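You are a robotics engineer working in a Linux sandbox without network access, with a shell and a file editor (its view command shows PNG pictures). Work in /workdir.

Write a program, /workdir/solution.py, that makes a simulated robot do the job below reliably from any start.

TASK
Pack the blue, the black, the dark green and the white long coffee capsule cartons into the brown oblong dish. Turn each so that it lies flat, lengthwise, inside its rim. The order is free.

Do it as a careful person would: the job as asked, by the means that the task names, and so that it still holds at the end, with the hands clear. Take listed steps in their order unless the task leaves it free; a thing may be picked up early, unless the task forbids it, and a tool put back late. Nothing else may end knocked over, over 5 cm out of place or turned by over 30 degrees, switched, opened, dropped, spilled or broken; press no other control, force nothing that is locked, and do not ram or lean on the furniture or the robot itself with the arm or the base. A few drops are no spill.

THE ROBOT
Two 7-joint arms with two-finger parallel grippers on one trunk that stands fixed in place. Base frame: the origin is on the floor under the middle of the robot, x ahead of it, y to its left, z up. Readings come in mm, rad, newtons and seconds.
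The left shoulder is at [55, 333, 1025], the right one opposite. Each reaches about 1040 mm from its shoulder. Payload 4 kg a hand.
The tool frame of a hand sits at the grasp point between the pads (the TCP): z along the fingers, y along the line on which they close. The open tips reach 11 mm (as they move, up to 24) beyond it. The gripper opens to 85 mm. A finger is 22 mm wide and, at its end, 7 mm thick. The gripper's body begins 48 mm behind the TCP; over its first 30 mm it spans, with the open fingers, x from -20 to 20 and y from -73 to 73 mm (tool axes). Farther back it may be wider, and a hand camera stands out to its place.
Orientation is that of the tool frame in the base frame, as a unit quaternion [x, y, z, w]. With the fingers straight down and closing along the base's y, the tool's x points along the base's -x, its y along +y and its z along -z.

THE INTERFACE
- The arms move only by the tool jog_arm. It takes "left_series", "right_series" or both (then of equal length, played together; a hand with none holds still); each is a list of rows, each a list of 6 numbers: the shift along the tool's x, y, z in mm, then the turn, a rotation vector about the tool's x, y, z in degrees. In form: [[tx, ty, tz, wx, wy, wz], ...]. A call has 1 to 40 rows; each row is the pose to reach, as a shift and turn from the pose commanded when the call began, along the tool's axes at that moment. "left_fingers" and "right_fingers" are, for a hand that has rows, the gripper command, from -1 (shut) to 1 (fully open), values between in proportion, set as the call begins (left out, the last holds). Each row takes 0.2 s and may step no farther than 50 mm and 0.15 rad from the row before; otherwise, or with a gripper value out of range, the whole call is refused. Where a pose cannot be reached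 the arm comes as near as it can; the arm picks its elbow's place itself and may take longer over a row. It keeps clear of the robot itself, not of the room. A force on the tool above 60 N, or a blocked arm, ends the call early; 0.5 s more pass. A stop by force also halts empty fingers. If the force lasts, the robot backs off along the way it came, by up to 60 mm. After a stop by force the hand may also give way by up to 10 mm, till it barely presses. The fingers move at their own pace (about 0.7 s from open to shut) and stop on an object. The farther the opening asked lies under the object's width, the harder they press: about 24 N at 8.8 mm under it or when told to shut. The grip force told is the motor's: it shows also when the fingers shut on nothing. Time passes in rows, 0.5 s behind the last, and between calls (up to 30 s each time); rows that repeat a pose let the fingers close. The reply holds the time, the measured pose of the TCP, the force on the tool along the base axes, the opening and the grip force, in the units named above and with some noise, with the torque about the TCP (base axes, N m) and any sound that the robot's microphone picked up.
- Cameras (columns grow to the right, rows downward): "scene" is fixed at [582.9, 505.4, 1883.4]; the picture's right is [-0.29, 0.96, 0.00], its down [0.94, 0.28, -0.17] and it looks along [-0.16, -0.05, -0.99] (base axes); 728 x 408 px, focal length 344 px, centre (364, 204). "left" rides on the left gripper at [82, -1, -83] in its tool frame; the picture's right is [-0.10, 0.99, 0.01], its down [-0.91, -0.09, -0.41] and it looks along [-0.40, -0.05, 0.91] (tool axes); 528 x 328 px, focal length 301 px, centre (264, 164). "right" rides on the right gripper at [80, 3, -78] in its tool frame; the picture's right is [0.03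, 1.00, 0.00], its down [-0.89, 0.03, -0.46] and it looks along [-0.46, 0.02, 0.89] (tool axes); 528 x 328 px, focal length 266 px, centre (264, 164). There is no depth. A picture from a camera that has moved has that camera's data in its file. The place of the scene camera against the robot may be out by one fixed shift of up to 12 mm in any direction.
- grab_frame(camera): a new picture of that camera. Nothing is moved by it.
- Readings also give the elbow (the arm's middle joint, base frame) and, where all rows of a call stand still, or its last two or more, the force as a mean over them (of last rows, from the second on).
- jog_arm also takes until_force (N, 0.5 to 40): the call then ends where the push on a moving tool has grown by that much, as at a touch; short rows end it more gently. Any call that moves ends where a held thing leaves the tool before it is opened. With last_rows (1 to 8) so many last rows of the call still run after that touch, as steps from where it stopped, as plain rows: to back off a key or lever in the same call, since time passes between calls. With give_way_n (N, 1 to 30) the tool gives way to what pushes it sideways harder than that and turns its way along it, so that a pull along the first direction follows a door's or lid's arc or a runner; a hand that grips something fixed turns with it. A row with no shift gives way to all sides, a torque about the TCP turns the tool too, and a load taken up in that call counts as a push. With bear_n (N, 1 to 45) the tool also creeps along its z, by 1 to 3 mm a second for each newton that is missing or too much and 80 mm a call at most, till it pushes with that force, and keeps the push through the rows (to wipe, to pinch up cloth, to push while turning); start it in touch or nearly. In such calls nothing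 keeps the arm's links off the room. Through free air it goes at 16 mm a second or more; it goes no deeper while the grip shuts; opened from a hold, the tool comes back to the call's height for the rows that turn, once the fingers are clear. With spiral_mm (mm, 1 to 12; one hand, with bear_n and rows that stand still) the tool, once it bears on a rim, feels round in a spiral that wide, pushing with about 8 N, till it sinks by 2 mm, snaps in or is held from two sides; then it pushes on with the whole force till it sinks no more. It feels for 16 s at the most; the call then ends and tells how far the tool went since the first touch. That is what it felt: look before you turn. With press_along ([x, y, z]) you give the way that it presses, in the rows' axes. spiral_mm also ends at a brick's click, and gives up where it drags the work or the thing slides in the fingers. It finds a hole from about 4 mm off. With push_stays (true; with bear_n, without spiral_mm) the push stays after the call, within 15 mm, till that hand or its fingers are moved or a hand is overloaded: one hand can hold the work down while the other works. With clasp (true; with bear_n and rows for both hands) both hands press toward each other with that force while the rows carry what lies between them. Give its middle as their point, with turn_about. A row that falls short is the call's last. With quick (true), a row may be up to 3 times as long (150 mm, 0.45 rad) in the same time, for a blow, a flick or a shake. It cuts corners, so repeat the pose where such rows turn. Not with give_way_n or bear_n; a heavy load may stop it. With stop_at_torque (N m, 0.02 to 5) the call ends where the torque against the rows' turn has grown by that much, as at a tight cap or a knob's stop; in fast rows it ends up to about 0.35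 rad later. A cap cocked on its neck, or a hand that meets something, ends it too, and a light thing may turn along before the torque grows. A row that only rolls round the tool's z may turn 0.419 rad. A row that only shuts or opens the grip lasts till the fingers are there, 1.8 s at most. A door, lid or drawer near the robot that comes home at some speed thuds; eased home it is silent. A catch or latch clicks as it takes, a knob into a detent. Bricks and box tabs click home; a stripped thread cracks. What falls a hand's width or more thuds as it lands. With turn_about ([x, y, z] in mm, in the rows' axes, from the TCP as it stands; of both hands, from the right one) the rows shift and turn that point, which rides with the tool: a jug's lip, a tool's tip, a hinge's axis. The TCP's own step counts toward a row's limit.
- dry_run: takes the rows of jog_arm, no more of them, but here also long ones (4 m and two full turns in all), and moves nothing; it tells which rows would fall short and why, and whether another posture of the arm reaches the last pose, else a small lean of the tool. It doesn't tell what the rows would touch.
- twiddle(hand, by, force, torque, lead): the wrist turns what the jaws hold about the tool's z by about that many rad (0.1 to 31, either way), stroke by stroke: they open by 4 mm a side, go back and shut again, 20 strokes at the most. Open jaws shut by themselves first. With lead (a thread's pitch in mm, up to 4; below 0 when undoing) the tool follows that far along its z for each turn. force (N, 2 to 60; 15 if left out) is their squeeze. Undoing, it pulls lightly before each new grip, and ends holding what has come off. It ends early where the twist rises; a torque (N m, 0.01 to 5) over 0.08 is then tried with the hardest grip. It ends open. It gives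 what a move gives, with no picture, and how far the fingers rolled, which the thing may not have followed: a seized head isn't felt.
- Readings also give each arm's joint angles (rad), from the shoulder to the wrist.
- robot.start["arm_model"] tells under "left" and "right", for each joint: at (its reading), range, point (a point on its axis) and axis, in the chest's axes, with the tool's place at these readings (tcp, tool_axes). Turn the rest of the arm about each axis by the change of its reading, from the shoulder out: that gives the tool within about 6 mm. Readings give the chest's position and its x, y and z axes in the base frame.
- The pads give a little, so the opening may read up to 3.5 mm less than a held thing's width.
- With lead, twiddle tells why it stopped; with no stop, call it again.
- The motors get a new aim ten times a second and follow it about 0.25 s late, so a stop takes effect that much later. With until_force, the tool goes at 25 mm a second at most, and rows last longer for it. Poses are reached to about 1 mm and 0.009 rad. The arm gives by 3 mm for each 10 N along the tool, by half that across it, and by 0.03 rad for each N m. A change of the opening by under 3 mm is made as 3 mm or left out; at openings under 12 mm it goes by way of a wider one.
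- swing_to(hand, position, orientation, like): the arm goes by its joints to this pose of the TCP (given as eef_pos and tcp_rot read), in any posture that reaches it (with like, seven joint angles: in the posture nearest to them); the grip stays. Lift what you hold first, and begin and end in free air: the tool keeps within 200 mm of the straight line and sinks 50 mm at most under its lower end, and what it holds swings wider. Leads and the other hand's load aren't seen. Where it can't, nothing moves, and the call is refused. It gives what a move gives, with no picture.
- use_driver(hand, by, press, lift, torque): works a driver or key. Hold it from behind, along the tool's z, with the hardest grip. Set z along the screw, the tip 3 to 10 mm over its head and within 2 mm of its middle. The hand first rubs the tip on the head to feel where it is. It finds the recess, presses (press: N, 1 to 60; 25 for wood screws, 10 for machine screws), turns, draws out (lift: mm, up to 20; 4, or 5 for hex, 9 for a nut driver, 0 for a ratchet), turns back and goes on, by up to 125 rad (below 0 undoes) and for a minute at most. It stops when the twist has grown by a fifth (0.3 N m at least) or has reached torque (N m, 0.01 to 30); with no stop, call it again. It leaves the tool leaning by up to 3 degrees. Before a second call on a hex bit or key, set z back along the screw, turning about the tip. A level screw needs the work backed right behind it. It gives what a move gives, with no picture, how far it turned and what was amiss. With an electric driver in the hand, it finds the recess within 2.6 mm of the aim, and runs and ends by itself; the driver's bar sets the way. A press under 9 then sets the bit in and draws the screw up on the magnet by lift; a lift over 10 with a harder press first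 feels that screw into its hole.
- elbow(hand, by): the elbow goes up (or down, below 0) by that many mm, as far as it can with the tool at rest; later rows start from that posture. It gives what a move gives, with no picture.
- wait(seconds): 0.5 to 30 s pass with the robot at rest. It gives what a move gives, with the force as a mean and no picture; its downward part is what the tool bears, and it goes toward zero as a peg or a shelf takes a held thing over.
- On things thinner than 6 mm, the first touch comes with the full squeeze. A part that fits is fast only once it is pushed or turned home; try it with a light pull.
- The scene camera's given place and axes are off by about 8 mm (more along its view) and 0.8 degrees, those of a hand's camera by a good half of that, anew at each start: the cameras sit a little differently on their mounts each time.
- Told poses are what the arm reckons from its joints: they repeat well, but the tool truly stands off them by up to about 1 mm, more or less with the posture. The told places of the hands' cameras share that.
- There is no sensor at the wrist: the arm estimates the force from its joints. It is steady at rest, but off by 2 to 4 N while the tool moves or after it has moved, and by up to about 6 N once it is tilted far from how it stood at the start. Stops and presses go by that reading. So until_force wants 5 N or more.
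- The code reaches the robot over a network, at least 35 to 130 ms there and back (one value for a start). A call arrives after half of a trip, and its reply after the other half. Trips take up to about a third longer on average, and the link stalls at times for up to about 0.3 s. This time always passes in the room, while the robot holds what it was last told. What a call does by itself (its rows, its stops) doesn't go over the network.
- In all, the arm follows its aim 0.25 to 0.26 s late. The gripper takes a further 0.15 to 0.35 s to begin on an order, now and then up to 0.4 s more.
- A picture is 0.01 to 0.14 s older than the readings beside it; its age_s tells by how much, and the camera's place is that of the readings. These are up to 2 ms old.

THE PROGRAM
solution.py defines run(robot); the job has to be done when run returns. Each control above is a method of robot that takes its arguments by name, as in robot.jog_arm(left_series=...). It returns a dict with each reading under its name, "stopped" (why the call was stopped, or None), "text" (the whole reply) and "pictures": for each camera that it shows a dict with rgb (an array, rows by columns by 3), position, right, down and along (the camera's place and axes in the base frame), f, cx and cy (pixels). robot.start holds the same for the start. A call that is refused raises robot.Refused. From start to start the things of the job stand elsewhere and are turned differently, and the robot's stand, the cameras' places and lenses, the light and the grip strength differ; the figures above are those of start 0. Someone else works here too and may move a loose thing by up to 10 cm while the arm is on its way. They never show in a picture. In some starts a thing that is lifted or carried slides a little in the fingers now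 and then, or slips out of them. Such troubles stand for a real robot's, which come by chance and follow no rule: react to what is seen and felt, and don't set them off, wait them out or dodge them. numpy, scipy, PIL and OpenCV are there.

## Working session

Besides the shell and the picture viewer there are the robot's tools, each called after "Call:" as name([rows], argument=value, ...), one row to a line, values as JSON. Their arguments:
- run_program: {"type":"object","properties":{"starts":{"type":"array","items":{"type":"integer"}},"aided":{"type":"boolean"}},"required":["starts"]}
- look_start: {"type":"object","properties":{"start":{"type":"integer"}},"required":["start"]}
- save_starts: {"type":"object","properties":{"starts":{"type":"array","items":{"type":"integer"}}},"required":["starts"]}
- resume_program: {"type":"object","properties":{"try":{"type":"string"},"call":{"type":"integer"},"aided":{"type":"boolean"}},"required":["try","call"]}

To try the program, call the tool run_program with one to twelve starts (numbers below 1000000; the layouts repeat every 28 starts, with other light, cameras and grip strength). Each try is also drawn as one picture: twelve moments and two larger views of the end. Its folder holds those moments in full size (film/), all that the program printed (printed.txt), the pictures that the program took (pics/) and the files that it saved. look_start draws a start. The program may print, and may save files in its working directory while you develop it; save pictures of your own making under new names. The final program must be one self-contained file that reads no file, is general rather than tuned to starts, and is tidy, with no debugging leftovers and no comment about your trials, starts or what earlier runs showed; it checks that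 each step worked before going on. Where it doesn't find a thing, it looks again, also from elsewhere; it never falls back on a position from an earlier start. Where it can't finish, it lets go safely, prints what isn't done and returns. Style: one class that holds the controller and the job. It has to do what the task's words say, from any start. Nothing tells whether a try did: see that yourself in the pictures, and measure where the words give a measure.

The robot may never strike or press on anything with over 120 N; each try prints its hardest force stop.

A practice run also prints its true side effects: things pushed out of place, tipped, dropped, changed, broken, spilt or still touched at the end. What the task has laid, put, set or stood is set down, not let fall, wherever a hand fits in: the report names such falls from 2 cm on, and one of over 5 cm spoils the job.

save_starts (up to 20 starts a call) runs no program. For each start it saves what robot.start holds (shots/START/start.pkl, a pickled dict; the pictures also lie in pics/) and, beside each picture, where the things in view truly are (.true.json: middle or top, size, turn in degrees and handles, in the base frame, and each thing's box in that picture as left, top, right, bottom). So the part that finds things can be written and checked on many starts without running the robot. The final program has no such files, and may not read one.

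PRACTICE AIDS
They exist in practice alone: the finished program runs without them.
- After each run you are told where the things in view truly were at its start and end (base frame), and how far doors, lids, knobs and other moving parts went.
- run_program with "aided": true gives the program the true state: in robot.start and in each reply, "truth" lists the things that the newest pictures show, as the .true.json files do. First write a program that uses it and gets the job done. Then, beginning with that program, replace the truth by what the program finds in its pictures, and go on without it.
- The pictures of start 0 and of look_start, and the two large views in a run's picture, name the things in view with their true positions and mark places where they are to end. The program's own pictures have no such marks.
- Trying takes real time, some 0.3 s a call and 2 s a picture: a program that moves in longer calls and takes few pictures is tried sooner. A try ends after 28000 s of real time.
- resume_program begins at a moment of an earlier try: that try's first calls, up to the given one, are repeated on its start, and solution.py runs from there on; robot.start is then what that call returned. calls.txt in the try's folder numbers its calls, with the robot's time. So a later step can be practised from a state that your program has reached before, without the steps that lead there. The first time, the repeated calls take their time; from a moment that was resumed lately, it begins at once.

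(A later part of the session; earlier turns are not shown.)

```bash
cd /workdir && ls && wc -l src/* && cat src/a_geo.py
```

```text
base.py
mock.out
mock.py
mont.py
pics
runs
shots
solution.py
src
start0
t.py
tv.py
v
  143 src/a_geo.py
  235 src/b_vis.py
  253 src/c_ctl.py
  216 src/d_job.py
   51 src/x_aided.py
   16 src/y_log.py
  914 total
"""Pack four long coffee capsule cartons into an oblong dish, flat and lengthwise.

Things are found by matching their outlines to edges in the pictures. All sightings
are adjusted together, which also yields the table's height, the true sizes and the
errors of the cameras. Lengths are in mm, angles in degrees, poses are 4 x 4 matrices.
A thing's frame sits at its middle, with x along its length and z up.
"""
from itertools import product
from types import SimpleNamespace

import cv2
import numpy as np
from scipy.optimize import least_squares
from scipy.spatial.transform import Rotation

# Nominal measures: first guesses, refined from the pictures.
TABLE_HEIGHT = 760.0
SIZES = {"carton": (260.0, 36.0, 36.0), "dish": (300.0, 220.0, 55.0)}
WALL = 6.0              # thickness of the dish's wall and floor
CORNER = 26.0           # outer radius of the dish's corners
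COLOURS = ("blue", "black", "dark green", "white")
HANDS = ("left", "right")
FINGER = 13.5           # thickness of a finger with its bracket
OPEN = 85.0             # full opening of a gripper
SQUEEZE = 7.5           # the opening asked lies this far under a carton's width: a light grip
GAP = 24.0              # room left beside a carton for a finger that lets go
PUSH_GAP = 40.0         # room that shut fingers need to get beside a carton
APPROACH = 55.0         # the fingers come down beside a carton from this far
HOVER = 68.0            # a carton this far over its place clears the rim
CARRY = 155.0
CRUISE = 205.0          # height over the table that clears glasses, candlesticks and jugs
OVER_CHAIRS = 1100.0    # height of the TCP that clears the chairs' backs
DOWN = np.diag([1.0, -1.0, -1.0, 1.0])


# ---------------------------------------------------------------- geometry

def shift(x=0.0, y=0.0, z=0.0):
    pose = np.eye(4)
    pose[:3, 3] = x, y, z
    return pose


def turn(axis, angle):
    i, j = {"x": (1, 2), "y": (2, 0), "z": (0, 1)}[axis]
    cos, sin = np.cos(np.radians(angle)), np.sin(np.radians(angle))
    pose = np.eye(4)
    pose[[i, i, j, j], [i, j, i, j]] = cos, -sin, sin, cos
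    return pose


def motion(steps):
    """Poses from rows of a shift and a rotation vector."""
    steps = np.asarray(steps, float)
    poses = np.tile(np.eye(4), steps.shape[:-1] + (1, 1))
    poses[..., :3, :3] = Rotation.from_rotvec(steps[..., 3:], degrees=True).as_matrix()
    poses[..., :3, 3] = steps[..., :3]
    return poses


def step_between(start, end):
    """The shift and rotation vector that lead from one pose to another, in the first one's axes."""
    step = np.linalg.inv(start) @ end
    return np.r_[step[:3, 3], Rotation.from_matrix(step[:3, :3]).as_rotvec(degrees=True)]


def apply(pose, points):
    return points @ np.swapaxes(pose[..., :3, :3], -1, -2) + pose[..., None, :3, 3]


def local(pose, points):
    return (points - pose[:3, 3]) @ pose[:3, :3]


def heading(vector):
    return np.degrees(np.arctan2(vector[1], vector[0]))


def wrap(angle, period=360.0):
    return (angle + period / 2) % period - period / 2


def apart(one, other):
    return np.linalg.norm(one[:3, 3] - other[:3, 3])


def box_points(low, high, spacing=np.inf):
    """Points on the surface of a box; only its corners unless a spacing is given."""
    ticks = [np.linspace(a, b, 2 + int(abs(b - a) / spacing)) for a, b in zip(low, high)]
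    points = np.stack(np.meshgrid(*ticks), -1).reshape(-1, 3)
    return points[((points == low) | (points == high)).any(1)]


def box_distance(points, half):
    """Signed distance from a box (or rectangle) about the origin."""
    beyond = np.abs(points) - half
    return np.linalg.norm(np.maximum(beyond, 0), axis=-1) + np.minimum(beyond.max(-1), 0)


def wall_distance(points, size):
    """Signed distance from the wall of a dish about the origin."""
    outside = box_distance(points[:, :2], size[:2] / 2 - CORNER) - CORNER
    return box_distance(np.c_[outside + WALL / 2, points[:, 2]], [WALL / 2, size[2] / 2])


def tip_length(opening):
    """How far the finger tips, which swing on parallel links, reach beyond the TCP."""
    return np.sqrt(57.0 ** 2 - (opening / 2 - 5) ** 2) - 32.5


def hand_boxes(opening):
    """The hand as boxes in the tool frame: first the eight of the fingers, then the rest."""
    gap, tip = opening / 2, tip_length(opening)
    finger = [(11, gap, gap + 7, tip - 38, tip),
              (8, gap + 7, gap + FINGER, tip - 42, tip - 8),
              (16, gap - 2, gap + 16, tip - 60, tip - 38),
              (12, gap + 10, gap + 36, tip - 70, tip - 43)]
    boxes = [((-x, side * inner, back), (x, side * outer, front))
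             for side in (-1, 1) for x, inner, outer, back, front in finger]
    return boxes + [((-20, -73, -90), (20, 73, -48)), ((-38, -38, -150), (38, 38, -76)),
                    ((38, -30, -120), (105, 30, -70))]


def hand_points(opening):
    return np.vstack([box_points(low, high, 5.0 if k < 8 else 9.0)
                      for k, (low, high) in enumerate(hand_boxes(opening))])


def hand_corners(opening):
    return np.vstack([box_points(low, high) for low, high in hand_boxes(opening)])


def tool_pose(position, lean, yaw):
    """A tool that points down, turned to a yaw and then leaned by a level rotation vector."""
    return motion([*position, *lean, 0.0]) @ turn("z", yaw) @ DOWN


def lean_and_yaw(pose):
    axis = np.cross([0, 0, -1.0], pose[:3, 2])[:2]
    angle = np.degrees(np.arccos(np.clip(-pose[2, 2], -1, 1)))
    lean = axis * angle / (np.linalg.norm(axis) + 1e-9)
    return lean, heading((motion([0, 0, 0, *-lean, 0]) @ pose)[:3, 0])
```

```bash
cd /workdir && cat src/b_vis.py
```

```text
# ---------------------------------------------------------------- vision

DIRECTIONS = 18         # edge directions that are told apart


def project(view, points, camera=None):
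    seen = local(view.camera if camera is None else camera, points)
    return seen[..., :2] * view.focal / np.maximum(seen[..., 2:], 1.0) + view.centre


def on_level(view, pixels, height):
    """Where the rays through these pixels meet a level plane."""
    rays = (pixels - view.centre) / view.focal @ view.camera[:3, :2].T + view.camera[:3, 2]
    eye = view.camera[:3, 3]
    return eye + rays * (height - eye[2]) / np.minimum(rays[..., 2:], -1e-3)


def lookup(image, pixels):
    """Row and column indices of the nearest pixels, and whether these lie in the image."""
    index = np.rint(pixels).astype(int)
    inside = np.clip(index, 2, [image.shape[1] - 3, image.shape[0] - 3])
    return inside[..., 1], inside[..., 0], (inside == index).all(-1)


def edge_maps(lab, spread):
    """For each direction, how surely (0 to 1) an edge runs that way near each pixel."""
    smooth = cv2.GaussianBlur(lab, (0, 0), 0.8)
    gx, gy = (cv2.Scharr(smooth, -1, *order) / 32 for order in ((1, 0), (0, 1)))
    cos = cv2.GaussianBlur((gy * gy - gx * gx).sum(2), (0, 0), 0.8)
    sin = cv2.GaussianBlur(-2 * (gx * gy).sum(2), (0, 0), 0.8)
    power = np.hypot(cos, sin)
    sure = power / (power + max(2.0, 8 * np.median(power)))
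    sure *= power > 0.3 * cv2.dilate(power, np.ones((3, 3)))
    angle = np.degrees(np.arctan2(sin, cos)) / 2
    maps = []
    for k in range(DIRECTIONS):
        fitting = sure * np.exp(-(wrap(angle - k * 180 / DIRECTIONS, 180) / 16) ** 4)
        nearby = cv2.dilate(fitting, np.ones((spread, spread)))
        maps.append(np.maximum(fitting, 0.8 * nearby))
    return np.array(maps)


def line_segments(lab):
    detector = cv2.createLineSegmentDetector()
    found = [np.zeros((0, 2, 2))]
    for channel in (2.55 * lab[..., 0], 128 + 1.5 * lab[..., 1], 128 + 1.5 * lab[..., 2]):
        lines = detector.detect(np.clip(channel, 0, 255).astype(np.uint8))[0]
        if lines is not None:
            found.append(lines.reshape(-1, 2, 2))
    return np.concatenate(found)


def make_outline(kind):
    """Points on the edges of a thing, in half sizes, with each one's direction and side."""
    rows = []
    for axis, first, second in product(range(3), (-1, 1), (-1, 1)):
        if kind == "dish" and (axis == 2 or second < 0):
            continue
        span, count = {"dish": ((0.8, 20), (0.74, 15)),
                       "carton": ((0.96, 24), (0.6, 4), (0.5, 2))}[kind][axis]
        for place in np.linspace(-span, span, count):
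            side = (first > 0) + 2 * (axis > 0)
            rows.append((*np.insert([float(first), second], axis, place), axis, side))
    rows = np.array(rows)
    return SimpleNamespace(unit=rows[:, :3], along=np.eye(3)[rows[:, 3].astype(int)],
                           sides=np.eye(4)[rows[:, 4].astype(int)])


OUTLINES = {kind: make_outline(kind) for kind in SIZES}


def behind_box(points, eye, half):
    """Which points a box about the origin hides from the eye."""
    ray = eye - points + 1e-9
    one, other = (-half - points) / ray, (half - points) / ray
    enter, leave = np.minimum(one, other).max(-1), np.maximum(one, other).min(-1)
    return (enter < leave) & (leave > 0) & (enter < 1)


def behind_dish(points, eye, half):
    """Which points the wall of a dish about the origin hides from the eye."""
    ray = eye - points
    at_rim = points + ray * (half[2] - points[..., 2:]) / ray[..., 2:]
    through_mouth = (np.abs(at_rim[..., :2]) < half[:2] - WALL - 1).all(-1)
    within = (np.abs(points[..., :2]) < half[:2]).all(-1)
    return behind_box(points, eye, half) & ~(within & through_mouth)


def outline_in(view, kind, size, poses, screens):
    """Pixels, directions and weights of an outline at several poses, and which points are in sight.

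    The screens are (kind, size, pose) of things that may hide it."""
    outline = OUTLINES[kind]
    eye = view.camera[:3, 3]
    points = apply(poses, outline.unit * size / 2)
    pixels = project(view, points)
    along = project(view, apply(poses, outline.unit * size / 2 + outline.along)) - pixels
    length = np.linalg.norm(along, axis=-1) + 1e-9
    weight = np.ones(length.shape)
    if kind == "carton":
        viewpoint = apply(np.linalg.inv(poses), eye[None])
        faces = ((viewpoint * outline.unit > size / 2) & (outline.along == 0)).sum(-1)
        weight = np.array([0.0, 1.0, 0.35])[faces] * (length * (outline.along @ size) > 6)
    row, column, in_sight = lookup(view.covered, pixels)
    in_sight &= view.covered[row, column] == 0
    for other_kind, other_size, other_pose in screens:
        hides = behind_dish if other_kind == "dish" else behind_box
        half = other_size / 2 - (0.0 if other_kind == "dish" else 2.0)
        in_sight &= ~hides(local(other_pose, points), local(other_pose, eye), half)
    return pixels, along / length[..., None], weight, in_sight


def support(view, kind, size, poses, screens):
    """How well (0 to 1) edges bear out all four sides at each pose, and the share in sight."""
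    pixels, along, weight, in_sight = outline_in(view, kind, size, poses, screens)
    row, column, _ = lookup(view.covered, pixels)
    direction = np.rint(np.arctan2(along[..., 1], along[..., 0]) * DIRECTIONS / np.pi).astype(int)
    evidence = view.edges[direction % DIRECTIONS, row, column]
    sides = OUTLINES[kind].sides
    seen, unseen = (weight * in_sight) @ sides, 0.25 * (weight * ~in_sight) @ sides + 1e-3
    by_side = ((evidence * weight * in_sight) @ sides + 0.4 * unseen) / (seen + unseen)
    score = np.exp(np.log(by_side + 0.03) @ [0.32, 0.32, 0.18, 0.18])
    return score, in_sight[:, OUTLINES[kind].unit[:, 2] == 1].mean(1)


def edge_points(view, kind, size, pose, screens, reach):
    """Points of an outline, each with the nearest clear edge within so many pixels across it."""
    pixels, along, weight, in_sight = (a[0] for a in outline_in(view, kind, size, pose[None], screens))
    normal = along[:, ::-1] * [1, -1]
    offsets = np.arange(-reach - 1.5, reach + 1.6, 0.5)
    grid = (pixels[:, None, None] + normal[:, None, None] * offsets[:, None, None]
            + along[:, None, None] * np.arange(-2.0, 3.0)[:, None])
    strips = cv2.remap(view.lab, grid.reshape(len(grid), -1, 2).astype(np.float32), None,
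                       cv2.INTER_CUBIC, borderMode=cv2.BORDER_REPLICATE)
    profile = strips.reshape(*grid.shape[:3], 3).mean(2)
    slope = np.linalg.norm(profile[:, 2:] - profile[:, :-2], axis=-1)
    before, here, after, offsets = slope[:, :-2], slope[:, 1:-1], slope[:, 2:], offsets[2:-2]
    merit = here * (here >= before) * (here > after) * np.exp(-(offsets / reach) ** 2)
    best = np.arange(len(merit)), merit.argmax(1)
    fraction = (after - before)[best] / np.maximum(2 * (2 * here - before - after)[best], 1e-6)
    found = pixels + normal * (offsets[best[1]] + fraction)[:, None]
    weight = weight * in_sight * (merit[best] > 1.0) * here[best] ** 2 / (here[best] ** 2 + 16)
    used = weight > 0.05
    return SimpleNamespace(unit=OUTLINES[kind].unit[used], pixels=found[used],
                           normal=normal[used], weight=weight[used])


def misfit(view, edges, size, pose, camera=None):
    """Distances in pixels from an outline to the edges found for it."""
    pixels = project(view, apply(pose, edges.unit * size / 2), camera)
    return ((pixels - edges.pixels) * edges.normal).sum(-1)


def snap(view, kind, size, pose, screens, freedom):
    """Pull a pose and a size onto the edges.

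    Freedom is the uncertainty along and about the thing's axes, then of its length and width."""
    def varied(change):
        change = change * freedom
        return size + change[..., None, 6:] @ np.eye(3)[:2], pose @ motion(change[..., :6])

    change = np.zeros(8)
    for reach in (3.0, 2.0) if view.name == "scene" else (6.0, 4.0, 2.5):
        edges = edge_points(view, kind, varied(change)[0][0], varied(change)[1], screens, reach)
        for _ in range(3):
            errors = misfit(view, edges, *varied(change + np.vstack([np.zeros(8), 0.01 * np.eye(8)])))
            slopes = (errors[1:] - errors[0]) / 0.01
            weighted = slopes * edges.weight / (1 + (2 * errors[0] / reach) ** 2)
            change -= np.linalg.solve(weighted @ slopes.T + 4 * np.eye(8),
                                      weighted @ errors[0] + 4 * change)
    return varied(change)[0][0], varied(change)[1]


def guesses(view, kind, size, level):
    """Poses of a thing standing on a level that put one of its long edges on a line of the picture."""
    length, width, height = size
    rows = [np.zeros((0, 6))]
    for edge_height in (level + height, level) if kind == "carton" else (level + height,):
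        for start, end in on_level(view, view.lines, edge_height)[..., :2]:
            span = np.linalg.norm(end - start)
            if not 0.2 * length < span < 1.2 * length:
                continue
            along, middle = (end - start) / span, (start + end) / 2
            away = np.array([-along[1], along[0]])
            away *= np.sign(away @ (middle - view.camera[:2, 3]))
            slack = abs(length - span) / 2 + 10
            places = middle + np.arange(-slack, slack, 4.0)[:, None] * along
            for side in (1, -1) if edge_height > level else (1,):
                rest = np.tile([level + height / 2, 0, 0, heading(along)], (len(places), 1))
                rows.append(np.c_[places + side * away * width / 2, rest])
    return motion(np.concatenate(rows))


def colours_at(view, points):
    """The Lab colours at those points that are in sight."""
    row, column, inside = lookup(view.covered, project(view, points))
    return view.lab[row, column][inside & (view.covered[row, column] == 0)]


def warmth(colours):
    """How far colours lean to the browns of the table and the dish."""
    return (0.7 * colours[:, 1] + 0.7 * colours[:, 2]) / (colours[:, 0] + 25)


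def lid_colours(view, size, pose):
    unit = np.array(list(product(np.linspace(-0.9, 0.9, 19), (-0.6, 0.0, 0.6), [1.0])))
    return colours_at(view, apply(pose, unit * size / 2))


def match(view, kind, size, pose, screens, freedom):
    """The thing that a picture shows near a guessed pose, with a score from 0 to 1."""
    size, pose = snap(view, kind, size, pose, screens, np.asarray(freedom, float))
    score, in_sight = (a[0] for a in support(view, kind, size, pose[None], screens))
    colours = lid_colours(view, size, pose)
    if kind == "carton" and (not len(colours) or np.median(warmth(colours)) > 0.3):
        score *= 0.7
    return SimpleNamespace(kind=kind, size=size, pose=pose, score=score, in_sight=in_sight,
                           colours=colours, exact=view.name != "scene")


def find(view, kind, size, poses, screens, freedom, count):
    """The best distinct matches among many guessed poses, the best first."""
    scores = np.zeros(len(poses))
    for first in range(0, len(poses), 1000):
        scores[first:first + 1000] = support(view, kind, size, poses[first:first + 1000], screens)[0]
    matches = []
    while len(matches) < count and len(poses) and scores.max() > 0.25:
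        best = poses[scores.argmax()]
        matches.append(match(view, kind, size, best, screens, freedom))
        alike = ((np.abs(local(best, poses[:, :3, 3])[:, :2]) < [size[0] / 2, 10]).all(1)
                 & (np.abs(poses[:, :3, 0] @ best[:3, 0]) > 0.98))
        poses, scores = poses[~alike], scores[~alike]
    return sorted(matches, key=lambda thing: -thing.score)
```

```bash
cd /workdir && cat src/c_ctl.py
```

```text
# ---------------------------------------------------------------- the robot and its job

class Packer:
    """Controls the arms and cameras and does the packing."""

    def __init__(self, robot):
        self.robot = robot
        self.state = robot.start
        self.arms = {hand: self.measure_arm(hand) for hand in HANDS}
        self.hand = None                # the hand that is at work over the table
        self.table = TABLE_HEIGHT
        self.sizes = {kind: np.array(size) for kind, size in SIZES.items()}
        self.mounts = {}                # corrections of the hand cameras' told poses
        self.scene_error = np.zeros(3)
        self.dish = None
        self.cartons = []               # all that are known, but for the one in the hand
        self.held = None                # its pose is told in the tool frame
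        self.free_spots = []            # poses on the table from which cartons were taken

    # ------------------------------------------------------------ arms

    def measure_arm(self, hand):
        model = self.state["arm_model"][hand]
        joints = np.array(model["point"])
        shoulder = np.r_[joints[0, :2], joints[1, 2]]
        upper, fore, tool = np.linalg.norm(np.diff([shoulder, joints[3], joints[5], model["tcp"]], axis=0), axis=1)
        shoulder = shoulder @ np.array(self.state["chest axes"]) + self.state["chest position"]
        return SimpleNamespace(shoulder=shoulder, upper=upper, fore=fore, tool=tool)

    def tool(self, hand=None):
        hand = hand or self.hand
        pose = shift(*self.state[f"{hand}_eef_pos"])
        pose[:3, :3] = Rotation.from_quat(self.state[f"{hand}_tcp_rot"]).as_matrix()
        return pose

    def opening(self, hand=None):
        return float(np.clip(self.state[f"{hand or self.hand}_width"], 0, OPEN))

    def wrist(self, hand, pose):
        """Where the wrist is for a pose of the tool, seen from the shoulder."""
        arm = self.arms[hand]
        return pose[:3, 3] - arm.tool * pose[:3, 2] - arm.shoulder

    def reaches(self, hand, pose, spare=0.0):
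        """Whether the arm reaches a pose within its joints' ranges, its elbow up and over the chairs."""
        arm, wrist = self.arms[hand], self.wrist(hand, pose)
        span = np.linalg.norm(wrist)
        if not 256 + spare < span < arm.upper + arm.fore - 8 - spare:
            return False
        slope = np.degrees(np.arcsin(wrist[2] / span))
        rise, fall = (np.degrees(np.arccos((a * a + span * span - b * b) / (2 * a * span)))
                      for a, b in ((arm.upper, arm.fore), (arm.fore, arm.upper)))
        forearm = turn("z", heading(wrist)) @ turn("y", 90 - slope + fall)
        bend = forearm[:3, :3].T @ pose[:3, :3]
        return bool(slope + rise > 10 + spare / 3 and -0.4 < bend[2, 2] < 0.99
                    and abs(heading(bend[:, 2])) < 80 and abs(heading(bend[2])) < 165 - spare)

    def within_reach(self, pose):
        """The pose, shifted toward or away from the shoulder if the arm needs that."""
        wrist = self.wrist(self.hand, pose)[:2]
        radius = np.linalg.norm(wrist)
        for distance in np.arange(0, abs(radius - 450), 4.0):
            moved = shift(*(wrist / radius * distance * np.sign(450 - radius))) @ pose
            if self.reaches(self.hand, moved):
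                return moved
        return pose

    def between(self, start, goal, speed):
        """Poses 0.2 s apart along a gentle move that turns the wrist the way its range allows."""
        (lean, yaw), (goal_lean, goal_yaw) = lean_and_yaw(start), lean_and_yaw(goal)
        bearing, goal_bearing = (heading(self.wrist(self.hand, pose)) for pose in (start, goal))
        swing = wrap(goal_yaw - goal_bearing) - wrap(yaw - bearing) + wrap(goal_bearing - bearing)
        angle = abs(swing) + np.linalg.norm(goal_lean - lean)
        count = 1 + int(1.35 * max(apart(start, goal) / (0.2 * speed), angle / 8.4))
        time = np.arange(1, count + 1) / count
        return [tool_pose(start[:3, 3] + (goal - start)[:3, 3] * part,
                          lean + (goal_lean - lean) * part, yaw + swing * part)
                for part in 0.3 * time + 0.7 * time ** 2 * (3 - 2 * time)]

    def jog(self, rows, opening=None, **options):
        options[f"{self.hand}_series"] = np.asarray(rows, float).tolist()
        if opening is not None:
            options[f"{self.hand}_fingers"] = float(2 * opening / OPEN - 1)
        self.state = self.robot.jog_arm(**options)

    def move(self, *goals, speed=220.0, opening=None, **options):
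        """Lead the tool through these poses; tell whether it arrived."""
        poses = [self.tool()]
        for goal in goals:
            poses += self.between(poses[-1], goal, speed)
        for first in range(1, len(poses), 39):
            rows = poses[first - (first > 1):first + 39]
            self.jog([step_between(self.tool(), pose) for pose in rows], opening, **options)
            error = step_between(self.tool(), rows[-1])
            if self.state["stopped"] or np.linalg.norm(error[:3]) > 5 or np.linalg.norm(error[3:]) > 2:
                return False
        return True

    def set_fingers(self, opening):
        self.jog([[0] * 6], opening)

    def raised(self, pose, height):
        """The pose, raised until the hand and its load are at least that far over the table."""
        points = hand_corners(40.0)
        if self.held:
            points = np.vstack([points, apply(self.held.pose, box_points(-self.held.size / 2, self.held.size / 2))])
        return shift(z=max(0.0, self.table + height - apply(pose, points)[:, 2].min())) @ pose

    def travel(self, goal, height=CRUISE, opening=None):
        """Go up to a height over the table, across and down to the goal."""
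        start = self.tool()
        first, last = (self.within_reach(self.raised(pose, height)) for pose in (start, goal))
        route = [first] if apart(start, first) > 8 else []
        across = self.between(first, last, 200.0)
        nearest = min(across, key=lambda pose: np.linalg.norm(self.wrist(self.hand, pose)[:2]))
        wrist = self.wrist(self.hand, nearest)[:2]
        if np.linalg.norm(wrist) < 270 and min(apart(nearest, first), apart(nearest, last)) > 60:
            route.append(shift(*(wrist * (330 / np.linalg.norm(wrist) - 1))) @ nearest)
        route += [last, goal] if apart(last, goal) > 8 else [goal]
        if not self.move(*route, opening=opening):
            raise RuntimeError(f"the {self.hand} hand did not arrive")

    def fly(self, goal):
        """Move between the table and the trunk, over the chairs' backs."""
        start, end = (self.within_reach(shift(z=max(0.0, OVER_CHAIRS - pose[2, 3])) @ pose)
                      for pose in (self.tool(), goal))
        self.move(start, end, opening=OPEN)

    def park(self):
        """Draw the working hand back to its own side, high up."""
        shoulder = self.arms[self.hand].shoulder
        bearing = 25 * np.sign(shoulder[1])
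        twist = wrap(lean_and_yaw(self.tool())[1] - heading(self.wrist(self.hand, self.tool())))
        self.fly(shift(*shoulder[:2], OVER_CHAIRS + 30) @ turn("z", bearing) @ shift(340)
                 @ turn("z", np.clip(twist, -140, 140)) @ DOWN)
        self.hand = None

    def use(self, hand, goal):
        """Bring a hand in toward a pose over the table, after the other has left."""
        if self.hand != hand:
            if self.hand:
                self.park()
            self.hand = hand
            self.fly(goal)

    def nearer_hand(self, pose):
        return min(HANDS, key=lambda hand: np.linalg.norm(self.arms[hand].shoulder - pose[:3, 3]))

    def clearance(self, points, ignore=None):
        """The least distance from these points to the table, the dish and the cartons."""
        distances = [points[:, 2] - self.table, wall_distance(local(self.dish.pose, points), self.dish.size)]
        distances += [box_distance(local(carton.pose, points), carton.size / 2)
                      for carton in self.cartons if carton is not ignore]
        return np.min(distances)

    # ------------------------------------------------------------ cameras

    def camera(self, name, picture):
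        """A picture's camera: its lens, its told pose and its corrected pose."""
        told = shift(*picture["position"])
        told[:3, :3] = Rotation.from_matrix(np.c_[picture["right"], picture["down"], picture["along"]]).as_matrix()
        camera = shift(*self.scene_error) @ told if name == "scene" else told @ self.mounts.get(name, np.eye(4))
        return SimpleNamespace(name=name, told=told, camera=camera, focal=picture["f"],
                               centre=np.array([picture["cx"], picture["cy"]]) - 0.5,
                               covered=np.zeros(np.shape(picture["rgb"])[:2], np.uint8))

    @staticmethod
    def cover(view, points):
        """Mark what a convex body hides in a view."""
        if local(view.camera, points)[:, 2].min() > 10:
            hull = cv2.convexHull(np.rint(project(view, points)).astype(np.int32))
            cv2.fillConvexPoly(view.covered, hull, 1)
            cv2.polylines(view.covered, [hull], True, 1, 3 if view.name == "scene" else 9)

    def picture(self, name):
        """Take a picture and prepare it for matching, with the robot's own parts masked."""
        picture = self.robot.grab_frame(camera=name)["pictures"][name]
        view = self.camera(name, picture)
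        view.lab = cv2.cvtColor(np.asarray(picture["rgb"], np.float32) / 255, cv2.COLOR_RGB2Lab)
        view.lab[..., 1:] *= 1.5
        view.edges = edge_maps(view.lab, 3 if name == "scene" else 5)
        view.lines = line_segments(view.lab)
        for hand in HANDS if name == "scene" else (name,):
            arm, tool = self.arms[hand], self.tool(hand)
            for low, high in hand_boxes(self.opening(hand))[:None if name == "scene" else 8]:
                self.cover(view, apply(tool, box_points(low, high)))
            if name == "scene":
                ball = box_points((-1, -1, -1), (1, 1, 1), 0.9)
                ball *= 56 / np.linalg.norm(ball, axis=1, keepdims=True)
                chain = [arm.shoulder - [0, 0, 240], arm.shoulder, np.array(self.state[f"{hand}_elbow"]),
                         arm.shoulder + self.wrist(hand, tool), tool[:3, 3] - 150 * tool[:3, 2]]
                for one, other in zip(chain, chain[1:]):
                    self.cover(view, np.vstack([one + ball, other + ball]))
        return view

    def viewpoints(self, hand, thing):
        """Tool poses from which a hand's camera sees a thing well, each with a cost."""
        view = self.camera(hand, self.robot.start["pictures"][hand])
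        start = self.robot.start
        tool = shift(*start[f"{hand}_eef_pos"])
        tool[:3, :3] = Rotation.from_quat(start[f"{hand}_tcp_rot"]).as_matrix()
        view.camera = np.linalg.inv(tool) @ view.camera
        for low, high in hand_boxes(OPEN)[:8]:
            self.cover(view, box_points(low, high))
        ray = view.camera[:3, 2] - 0.1 * view.camera[:3, 1]
        ray /= np.linalg.norm(ray)
        border = apply(thing.pose, OUTLINES[thing.kind].unit * (thing.size / 2 + [20, 15, 0]))
        bearing = heading(thing.pose[:3, 3] - self.arms[hand].shoulder)
        found = []
        for out, aside, twist, distance in product((0, 13, 26, 39, 52), (0, -18, 18),
                                                   range(-150, 151, 30), (290, 350, 410, 480)):
            pose = turn("z", bearing) @ turn("y", -out) @ turn("x", aside) @ turn("z", twist) @ DOWN
            pose[:3, 3] = thing.pose[:3, 3] - pose[:3, :3] @ (view.camera[:3, 3] + distance * ray)
            if (pose[2, 3] < self.table + CRUISE + 25 or not self.reaches(hand, pose, 10)
                    or np.linalg.norm(self.wrist(hand, pose)[:2]) < 250
                    or np.linalg.norm((pose - thing.pose)[:2, 3]) > 200):
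                continue
            row, column, inside = lookup(view.covered, project(view, local(pose, border)))
            hidden = 1 - np.mean(inside & (view.covered[row, column] == 0))
            slant = np.degrees(np.arccos(np.clip(-pose[2, :3] @ ray, -1, 1)))
            found.append((12 * hidden + distance / 120 + (slant / 28) ** 2 + (out + abs(aside)) / 80, pose))
        return found

    def twist_between(self, hand, one, other):
        """How far the wrist has to turn between two poses."""
        first, second = (wrap(lean_and_yaw(pose)[1] - heading(self.wrist(hand, pose))) for pose in (one, other))
        return abs(first - second)

    def go_to_view(self, hand, thing, next_pose=None):
        like = self.tool(hand) if next_pose is None else next_pose
        options = self.viewpoints(hand, thing)
        if not options:
            raise RuntimeError(f"the {thing.kind} is too far away to be looked at")
        pose = min(options, key=lambda option: option[0] + self.twist_between(hand, option[1], like) / 60)[1]
        self.use(hand, pose)
        self.travel(pose, opening=OPEN)

    def spread_views(self, hand, thing, count):
        """Viewpoints on a thing that differ widely in how the hand is turned and leaned."""
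        options = self.viewpoints(hand, thing)
        if not options:
            raise RuntimeError(f"the {thing.kind} is too far away to be looked at")
        costs = np.array([cost for cost, _ in options])
        poses = np.array([pose for _, pose in options])
        twists = np.array([self.twist_between(hand, pose, self.tool(hand)) for pose in poses])
        features = np.c_[poses[:, :3, 0], 2.5 * poses[:, :3, 2]]
        chosen = [np.argmin(costs + twists / 100)]
        while len(chosen) < count:
            novelty = np.linalg.norm(features[:, None] - features[chosen], axis=2).min(1)
            chosen.append(np.argmin(costs - 4 * novelty))
        return [poses[k] for k in sorted(chosen, key=lambda k: twists[k])]
```

```bash
cd /workdir && cat src/d_job.py; cat src/x_aided.py; cat src/y_log.py
```

```text
    # ------------------------------------------------------------ planning

    def corners_in_dish(self, carton):
        return local(self.dish.pose, apply(carton.pose, box_points(-carton.size / 2, carton.size / 2)))

    def is_packed(self, carton):
        """Whether a carton lies flat on the dish's floor, lengthwise and inside the rim."""
        corners, half = self.corners_in_dish(carton), self.dish.size / 2
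        return bool((np.abs(corners[:, :2]) < half[:2]).all()
                    and corners[:, 2].max() < WALL - half[2] + carton.size[2] + 5
                    and abs(carton.pose[:3, 0] @ self.dish.pose[:3, 1]) < 0.12)

    def open_lane(self, ignore=None):
        """The nearest strip of the dish's floor, between cartons and walls, that takes shut fingers.

        It runs from low to high along the dish's y, which points away from the robot. Its slack tells
        how far the cartons on the low (-1) and on the high side (1) can be slid toward their wall."""
        half = self.dish.size / 2 - WALL
        corners = [(self.corners_in_dish(carton), carton) for carton in self.cartons if carton is not ignore]
        taken = sorted((points[:, 1].min(), points[:, 1].max(), carton.size[1]) for points, carton in corners
                       if (np.abs(points.mean(0)[:2]) < half[:2]).all())
        lows = [-half[1]] + [high for _, high, _ in taken]
        highs = [low for low, _, _ in taken] + [half[1]]
        widths = [width for _, _, width in taken]
        k = int(np.argmax(np.minimum(np.subtract(highs, lows), PUSH_GAP - 6)))
        slack = {-1: half[1] + lows[k] - sum(widths[:k]), 1: half[1] - highs[k] - sum(widths[k:])}
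        return SimpleNamespace(low=lows[k], high=highs[k], slack=slack, is_last=len(taken) + 1 >= len(COLOURS))

    def slots(self, carton):
        """Poses in the dish, the best first, where a carton leaves room for the fingers."""
        lane = self.open_lane(carton)
        spare = lane.high - lane.low - carton.size[1]
        if lane.is_last and spare > 2 * GAP - 5:
            gaps = [spare / 2, max(spare / 2, spare - GAP + 2)]
        elif spare >= GAP + PUSH_GAP:
            gaps = np.linspace(GAP, spare - PUSH_GAP, 2 + int((spare - GAP - PUSH_GAP) / 15))
        else:
            gaps = []
        height = WALL + (carton.size[2] - self.dish.size[2]) / 2
        return [self.dish.pose @ shift(0, lane.high - gap - carton.size[1] / 2, height) for gap in gaps]

    def plan_place(self, hand, carton, grip, targets, opening, spare=0.0):
        """The cheapest (cost, tool pose) that lays a carton, held by this grip, on one of the targets."""
        points = hand_points(opening + 8)
        options = [(rank / 4 + abs(roll) / 3, target @ turn("z", end) @ turn("x", roll), roll)
                   for (rank, target), end, roll in product(enumerate(targets), (0, 180), (0, -4, 4, -8, 8, -12, 12, -16, 16))]
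        found = []
        for cost, target, roll in sorted(options, key=lambda option: option[0]):
            if found and cost > found[0][0] + 0.01:
                break
            pose = shift(z=carton.size[1] / 2 * np.sin(np.radians(abs(roll)))) @ target @ grip
            if (self.reaches(hand, pose, spare) and self.reaches(hand, shift(z=HOVER) @ pose, spare)
                    and self.clearance(apply(pose, points), carton) > spare / 2):
                found.append((cost, pose))
        return found

    def grips(self, hand, carton):
        """Ways to hold a carton, as (cost, tool pose in the carton's frame, opening), the best first."""
        shoulder = local(carton.pose, self.arms[hand].shoulder)
        length, width, height = carton.size
        found = []
        for end, offset, pitch, roll, flip in product((1, -1), (0, 0.1, 0.2, 0.3, 0.4), (0, 10, 18, 26, 34, 42, 50),
                                                      range(0, 37, 4), (0, 180)):
            cos, sin = np.cos(np.radians([pitch, roll])), np.sin(np.radians([pitch, roll]))
            opening = width * (cos[1] + sin[1] * 0.7) + (18 if roll < 10 else 12)
            depth = tip_length(width) * cos[0] + 11 * sin[0]
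            lowest = depth + ((opening / 2 + 7) * sin[1] + 4 - height / 2) / cos[1]
            over_rim = height / 2 + max(2.0, 17 - 19 * cos[0] + 12 * sin[0])
            for rise in {max(lowest, height / 2 + 2 - pitch / 10), max(lowest, over_rim if pitch < 40 else height / 2 + 2 - pitch / 10)}:
                grip = (turn("x", -np.sign(shoulder[1]) * roll) @ shift(end * offset * length, 0, rise)
                        @ turn("y", end * pitch) @ turn("z", flip) @ DOWN)
                cost = 3 * offset + 12 * offset ** 2 + pitch / 30 + (pitch / 30) ** 2 + roll / 6 + (roll / 11) ** 3 + rise / 100
                found.append((cost, grip, opening))
        return sorted(found, key=lambda option: option[0])

    @staticmethod
    def squared(grip):
        """A grip after the pads have rolled the carton square to themselves."""
        return turn("x", -wrap(heading(grip[1:3, 1]), 180)) @ grip

    @staticmethod
    def backed_off(carton, grip, distance):
        """The pose from which the fingers slide down beside a carton to a grip."""
        way = np.cross(grip[:3, 1], [1.0, 0, 0])
        return carton.pose @ shift(*(way * np.sign(way[2]) * distance)) @ grip

    def plan_pick(self, hand, carton, targets, spare):
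        """The cheapest grip by which a hand both takes a carton and lays it on one of the targets."""
        best = None
        for cost, grip, opening in self.grips(hand, carton):
            if best and cost > best.cost:
                break
            pose = carton.pose @ grip
            if not (self.reaches(hand, pose, spare) and self.reaches(hand, self.backed_off(carton, grip, APPROACH), spare)):
                continue
            opening = next((width for width in (opening, opening - 4, opening - 8)
                            if self.clearance(apply(pose, hand_points(width)), carton) > 2), None)
            body = apply(grip, np.vstack([box_points(low, high, 15.0) for low, high in hand_boxes(40.0)[8:]]))
            if opening is None or box_distance(body, carton.size / 2).min() < 8:
                continue
            for extra, place in self.plan_place(hand, carton, self.squared(grip), targets, carton.size[1], spare):
                total = cost + extra + self.twist_between(hand, pose, place) / 400
                if not best or total < best.cost:
                    best = SimpleNamespace(cost=total, hand=hand, carton=carton, grip=grip, opening=opening, pose=pose)
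        return best

    def spots(self, carton):
        """Poses on the table where a carton can be laid down to be gripped anew."""
        room = box_points(-carton.size / 2 - [8, GAP, -15], carton.size / 2 + [8, GAP, 0], 8.0)
        return [spot for spot in self.free_spots if self.clearance(apply(spot, room), carton) > 0]

    def plan(self, carton, hands, spare):
        """How to get a carton into the dish or, failing that, to a spot nearer by."""
        plans = []
        for hand in hands:
            penalty = 0 if hand == self.hand else 5
            plan = self.plan_pick(hand, carton, self.slots(carton), spare)
            if not plan:
                plan = self.plan_pick(hand, carton, [s for s in self.spots(carton) if apart(s, carton.pose) > 40], spare)
                penalty += 10
            if plan:
                plan.cost += penalty
                plans.append(plan)
        return min(plans, key=lambda plan: plan.cost, default=None)

    # ------------------------------------------------------------ handling

    def holds(self):
        """Whether something of a carton's width is squeezed between the fingers."""
        width = self.sizes["carton"][1]
        return width - 5 < self.opening() < 1.35 * width and self.state[f"{self.hand}_grasp_force"] > 4

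    def pick(self, plan):
        carton = plan.carton
        self.travel(self.backed_off(carton, plan.grip, APPROACH), opening=plan.opening)
        self.confirm(carton)
        above = self.backed_off(carton, plan.grip, APPROACH)
        pose = carton.pose @ plan.grip
        self.move(self.backed_off(carton, plan.grip, 32), speed=100.0)
        self.move(pose, until_force=8)
        if apart(self.tool(), pose) > 5:
            self.move(above, speed=100.0)
            raise RuntimeError("the fingers met something on their way down")
        self.set_fingers(carton.size[1] - SQUEEZE)
        if not self.holds():
            self.set_fingers(plan.opening)
            self.move(above, speed=100.0)
            raise RuntimeError("the fingers missed the carton")
        self.cartons = [other for other in self.cartons if other is not carton]
        if carton.pose[2, 3] < self.table + carton.size[2] / 2 + 3 and plan.cost < 10:
            self.free_spots.append(carton.pose)
        carton.pose = np.linalg.inv(self.squared(np.linalg.inv(carton.pose) @ self.tool()))
        self.held = carton
        self.move(above, speed=100.0)

    def place(self):
        self.check_load()
        for final in (False, True):
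            grip = np.linalg.inv(self.held.pose)
            options = (self.plan_place(self.hand, self.held, grip, self.slots(self.held), self.opening())
                       or self.plan_place(self.hand, self.held, grip, self.spots(self.held), self.opening()))
            if not options:
                raise RuntimeError("no place for the carton is in reach")
            pose = min(options, key=lambda option: self.twist_between(self.hand, option[1], self.tool()))[1]
            if not final:
                self.travel(shift(z=HOVER) @ pose, height=CARRY)
                self.check_load()
        self.move(shift(z=HOVER - 12) @ pose, speed=60.0)
        self.move(shift(z=-5) @ pose, until_force=6)
        self.note("set down", (self.tool() - pose)[:3, 3])
        self.set_fingers(self.opening() + 8)
        self.held.pose = self.tool() @ self.held.pose
        self.cartons.append(self.held)
        self.held = None
        self.move(shift(z=HOVER - 15) @ pose, speed=100.0)

    def pusher(self, across, yaw, clear_of_cartons):
        """The most upright pose of shut fingers at a place across the dish, low enough to push."""
        points = hand_points(0.0)
        for pitch, roll in sorted(product(range(-42, 43, 6), range(-30, 31, 5)), key=lambda lean: np.hypot(*lean)):
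            height = WALL - self.dish.size[2] / 2 + 24 + abs(pitch) / 8
            pose = (self.dish.pose @ shift(0, across, height) @ turn("x", roll) @ turn("y", pitch)
                    @ turn("z", yaw) @ DOWN @ shift(z=-12))
            if self.reaches(self.hand, pose) and self.reaches(self.hand, shift(z=50) @ pose):
                placed = apply(pose, points)
                if (self.clearance(placed) if clear_of_cartons
                        else wall_distance(local(self.dish.pose, placed), self.dish.size).min()) > 1.5:
                    return pose
        return None

    def plan_push(self, start, end):
        """Poses of the tool at both ends of a push across the dish."""
        options = [(self.pusher(start, yaw, True), self.pusher(end, yaw, False)) for yaw in (0, 90, 180, 270)]
        return min((poses for poses in options if poses[0] is not None and poses[1] is not None), default=None,
                   key=lambda poses: self.twist_between(self.hand, poses[0], self.tool()) + 2000 * poses[0][2, 2])

    def make_room(self):
        """Slide the cartons in the dish together against a long wall, with shut fingers."""
        lane = self.open_lane()
        side = max(lane.slack, key=lane.slack.get)
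        face = lane.high if side > 0 else lane.low
        start = face - side * min(FINGER + 6, (lane.high - lane.low) / 2)
        for stroke in np.arange(lane.slack[side] - 3, 4, -8.0):
            poses = self.plan_push(start, face + side * (stroke - FINGER + 1))
            if poses:
                break
        else:
            raise RuntimeError("no room can be made in the dish")
        self.travel(shift(z=50) @ poses[0], opening=0.0)
        self.confirm(self.dish)
        self.move(poses[0], until_force=7)
        if apart(self.tool(), poses[0]) < 6:
            self.move(poses[1], until_force=9)
        back = shift(*(-side * 4 * self.dish.pose[:3, 1])) @ self.tool()
        self.move(back, shift(z=50) @ back, speed=100.0)

    def note(self,*a): print('%6.1f'%self.state['time'],*[np.round(x,1) if isinstance(x,np.ndarray) else x for x in a])
    def truth(self):
        tr=self.robot.last_truth
        self.cartons=[]
        for x in tr:
            if 'top' in x:
                self.table=x['top'][2]-6
                self.dish=SimpleNamespace(kind='dish',size=self.sizes['dish'],pose=shift(*x['top'])@shift(z=21.5)@turn('z',x['yaw']+90))
                if local(self.dish.pose,self.arms[self.nearer_hand(self.dish.pose)].shoulder)[1]>0: self.dish.pose=self.dish.pose@turn('z',180)
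            elif 'coffee' in x['name']:
                if self.held and np.linalg.norm((self.tool()@self.held.pose)[:3,3]-x['centre'])<40: continue
                self.cartons.append(SimpleNamespace(kind='carton',size=self.sizes['carton'],pose=shift(*x['centre'])@turn('z',x['yaw']+90)))
    def confirm(self,thing):
        self.robot.grab_frame(camera=self.hand)
        if thing.kind=='carton' and min(np.linalg.norm(thing.pose[:3,3]-x['centre']) for x in self.robot.last_truth if 'coffee' in x['name'])>4: raise RuntimeError('moved')
    def check_load(self):
        self.robot.grab_frame(camera=self.hand)
        x=min((x for x in self.robot.last_truth if 'coffee' in x['name']),key=lambda x:np.linalg.norm((self.tool()@self.held.pose)[:3,3]-x['centre']))
        self.note('load',local(self.tool()@self.held.pose,np.array(x['centre'])),x['tilt'],self.opening(),self.state[self.hand+'_grasp_force'])
        if not self.holds():
            self.held=None; self.robot.grab_frame(camera='scene'); raise RuntimeError('lost')
        self.truth()
    def run(self):
        self.truth(); main=self.nearer_hand(self.dish.pose)
        self.hand=[h for h in HANDS if h!=main][0]; self.park()
        for p in self.spread_views(main,self.dish,4):
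            self.use(main,p); self.travel(p); self.robot.grab_frame(camera=main)
        fails=0
        for step in range(12):
            try:
                self.robot.grab_frame(camera='scene'); self.truth()
                loose=[c for c in self.cartons if not self.is_packed(c)]
                if not loose: break
                if not self.slots(loose[0]):
                    self.note('push',np.array([self.open_lane().low,self.open_lane().high]))
                    if self.hand!=main: self.go_to_view(main,self.dish)
                    self.make_room()
                else:
                    plans=[p for p in (self.plan(c,HANDS,4) for c in loose) if p]
                    if not plans: self.note('NO PLAN'); break
                    p=min(plans,key=lambda p:p.cost)
                    self.note('pick',p.hand,p.carton.pose[:3,3],round(p.cost,1),p.grip[:3,3],lean_and_yaw(p.grip)[0],round(p.opening))
                    self.go_to_view(p.hand,p.carton,p.pose); self.robot.grab_frame(camera=self.hand)
                    self.pick(p); self.place()
            except RuntimeError as e:
                self.note('FAIL',e,self.state['stopped'],[l for l in self.state['text'].split('\n') if 'reach' in l or 'sound' in l]); fails+=1
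                if self.held or fails>3: break
            try:
                self.go_to_view(self.hand,self.dish); self.robot.grab_frame(camera=self.hand)
            except RuntimeError as e: self.note('FAIL2',e,self.state['stopped'],[l for l in self.state['text'].split('\n') if 'reach' in l])
        self.note('packed',sum(self.is_packed(c) for c in self.cartons))

import pickle
class Logged:
    def __init__(s,robot):
        s.robot=robot; s.start=robot.start; s.Refused=robot.Refused; s.last_truth=robot.start.get('truth'); s.log=[('start',{},robot.start)]
    def __getattr__(s,name):
        def call(**kw):
            r=getattr(s.robot,name)(**kw); s.log.append((name,kw,r))
            if 'truth' in r: s.last_truth=r['truth']
            return r
        return call
def run(robot):
    L=Logged(robot)
    try: Packer(L).run()
    finally:
        if type(robot).__name__!='Mock': pickle.dump(L.log,open('log.pkl','wb'))
```

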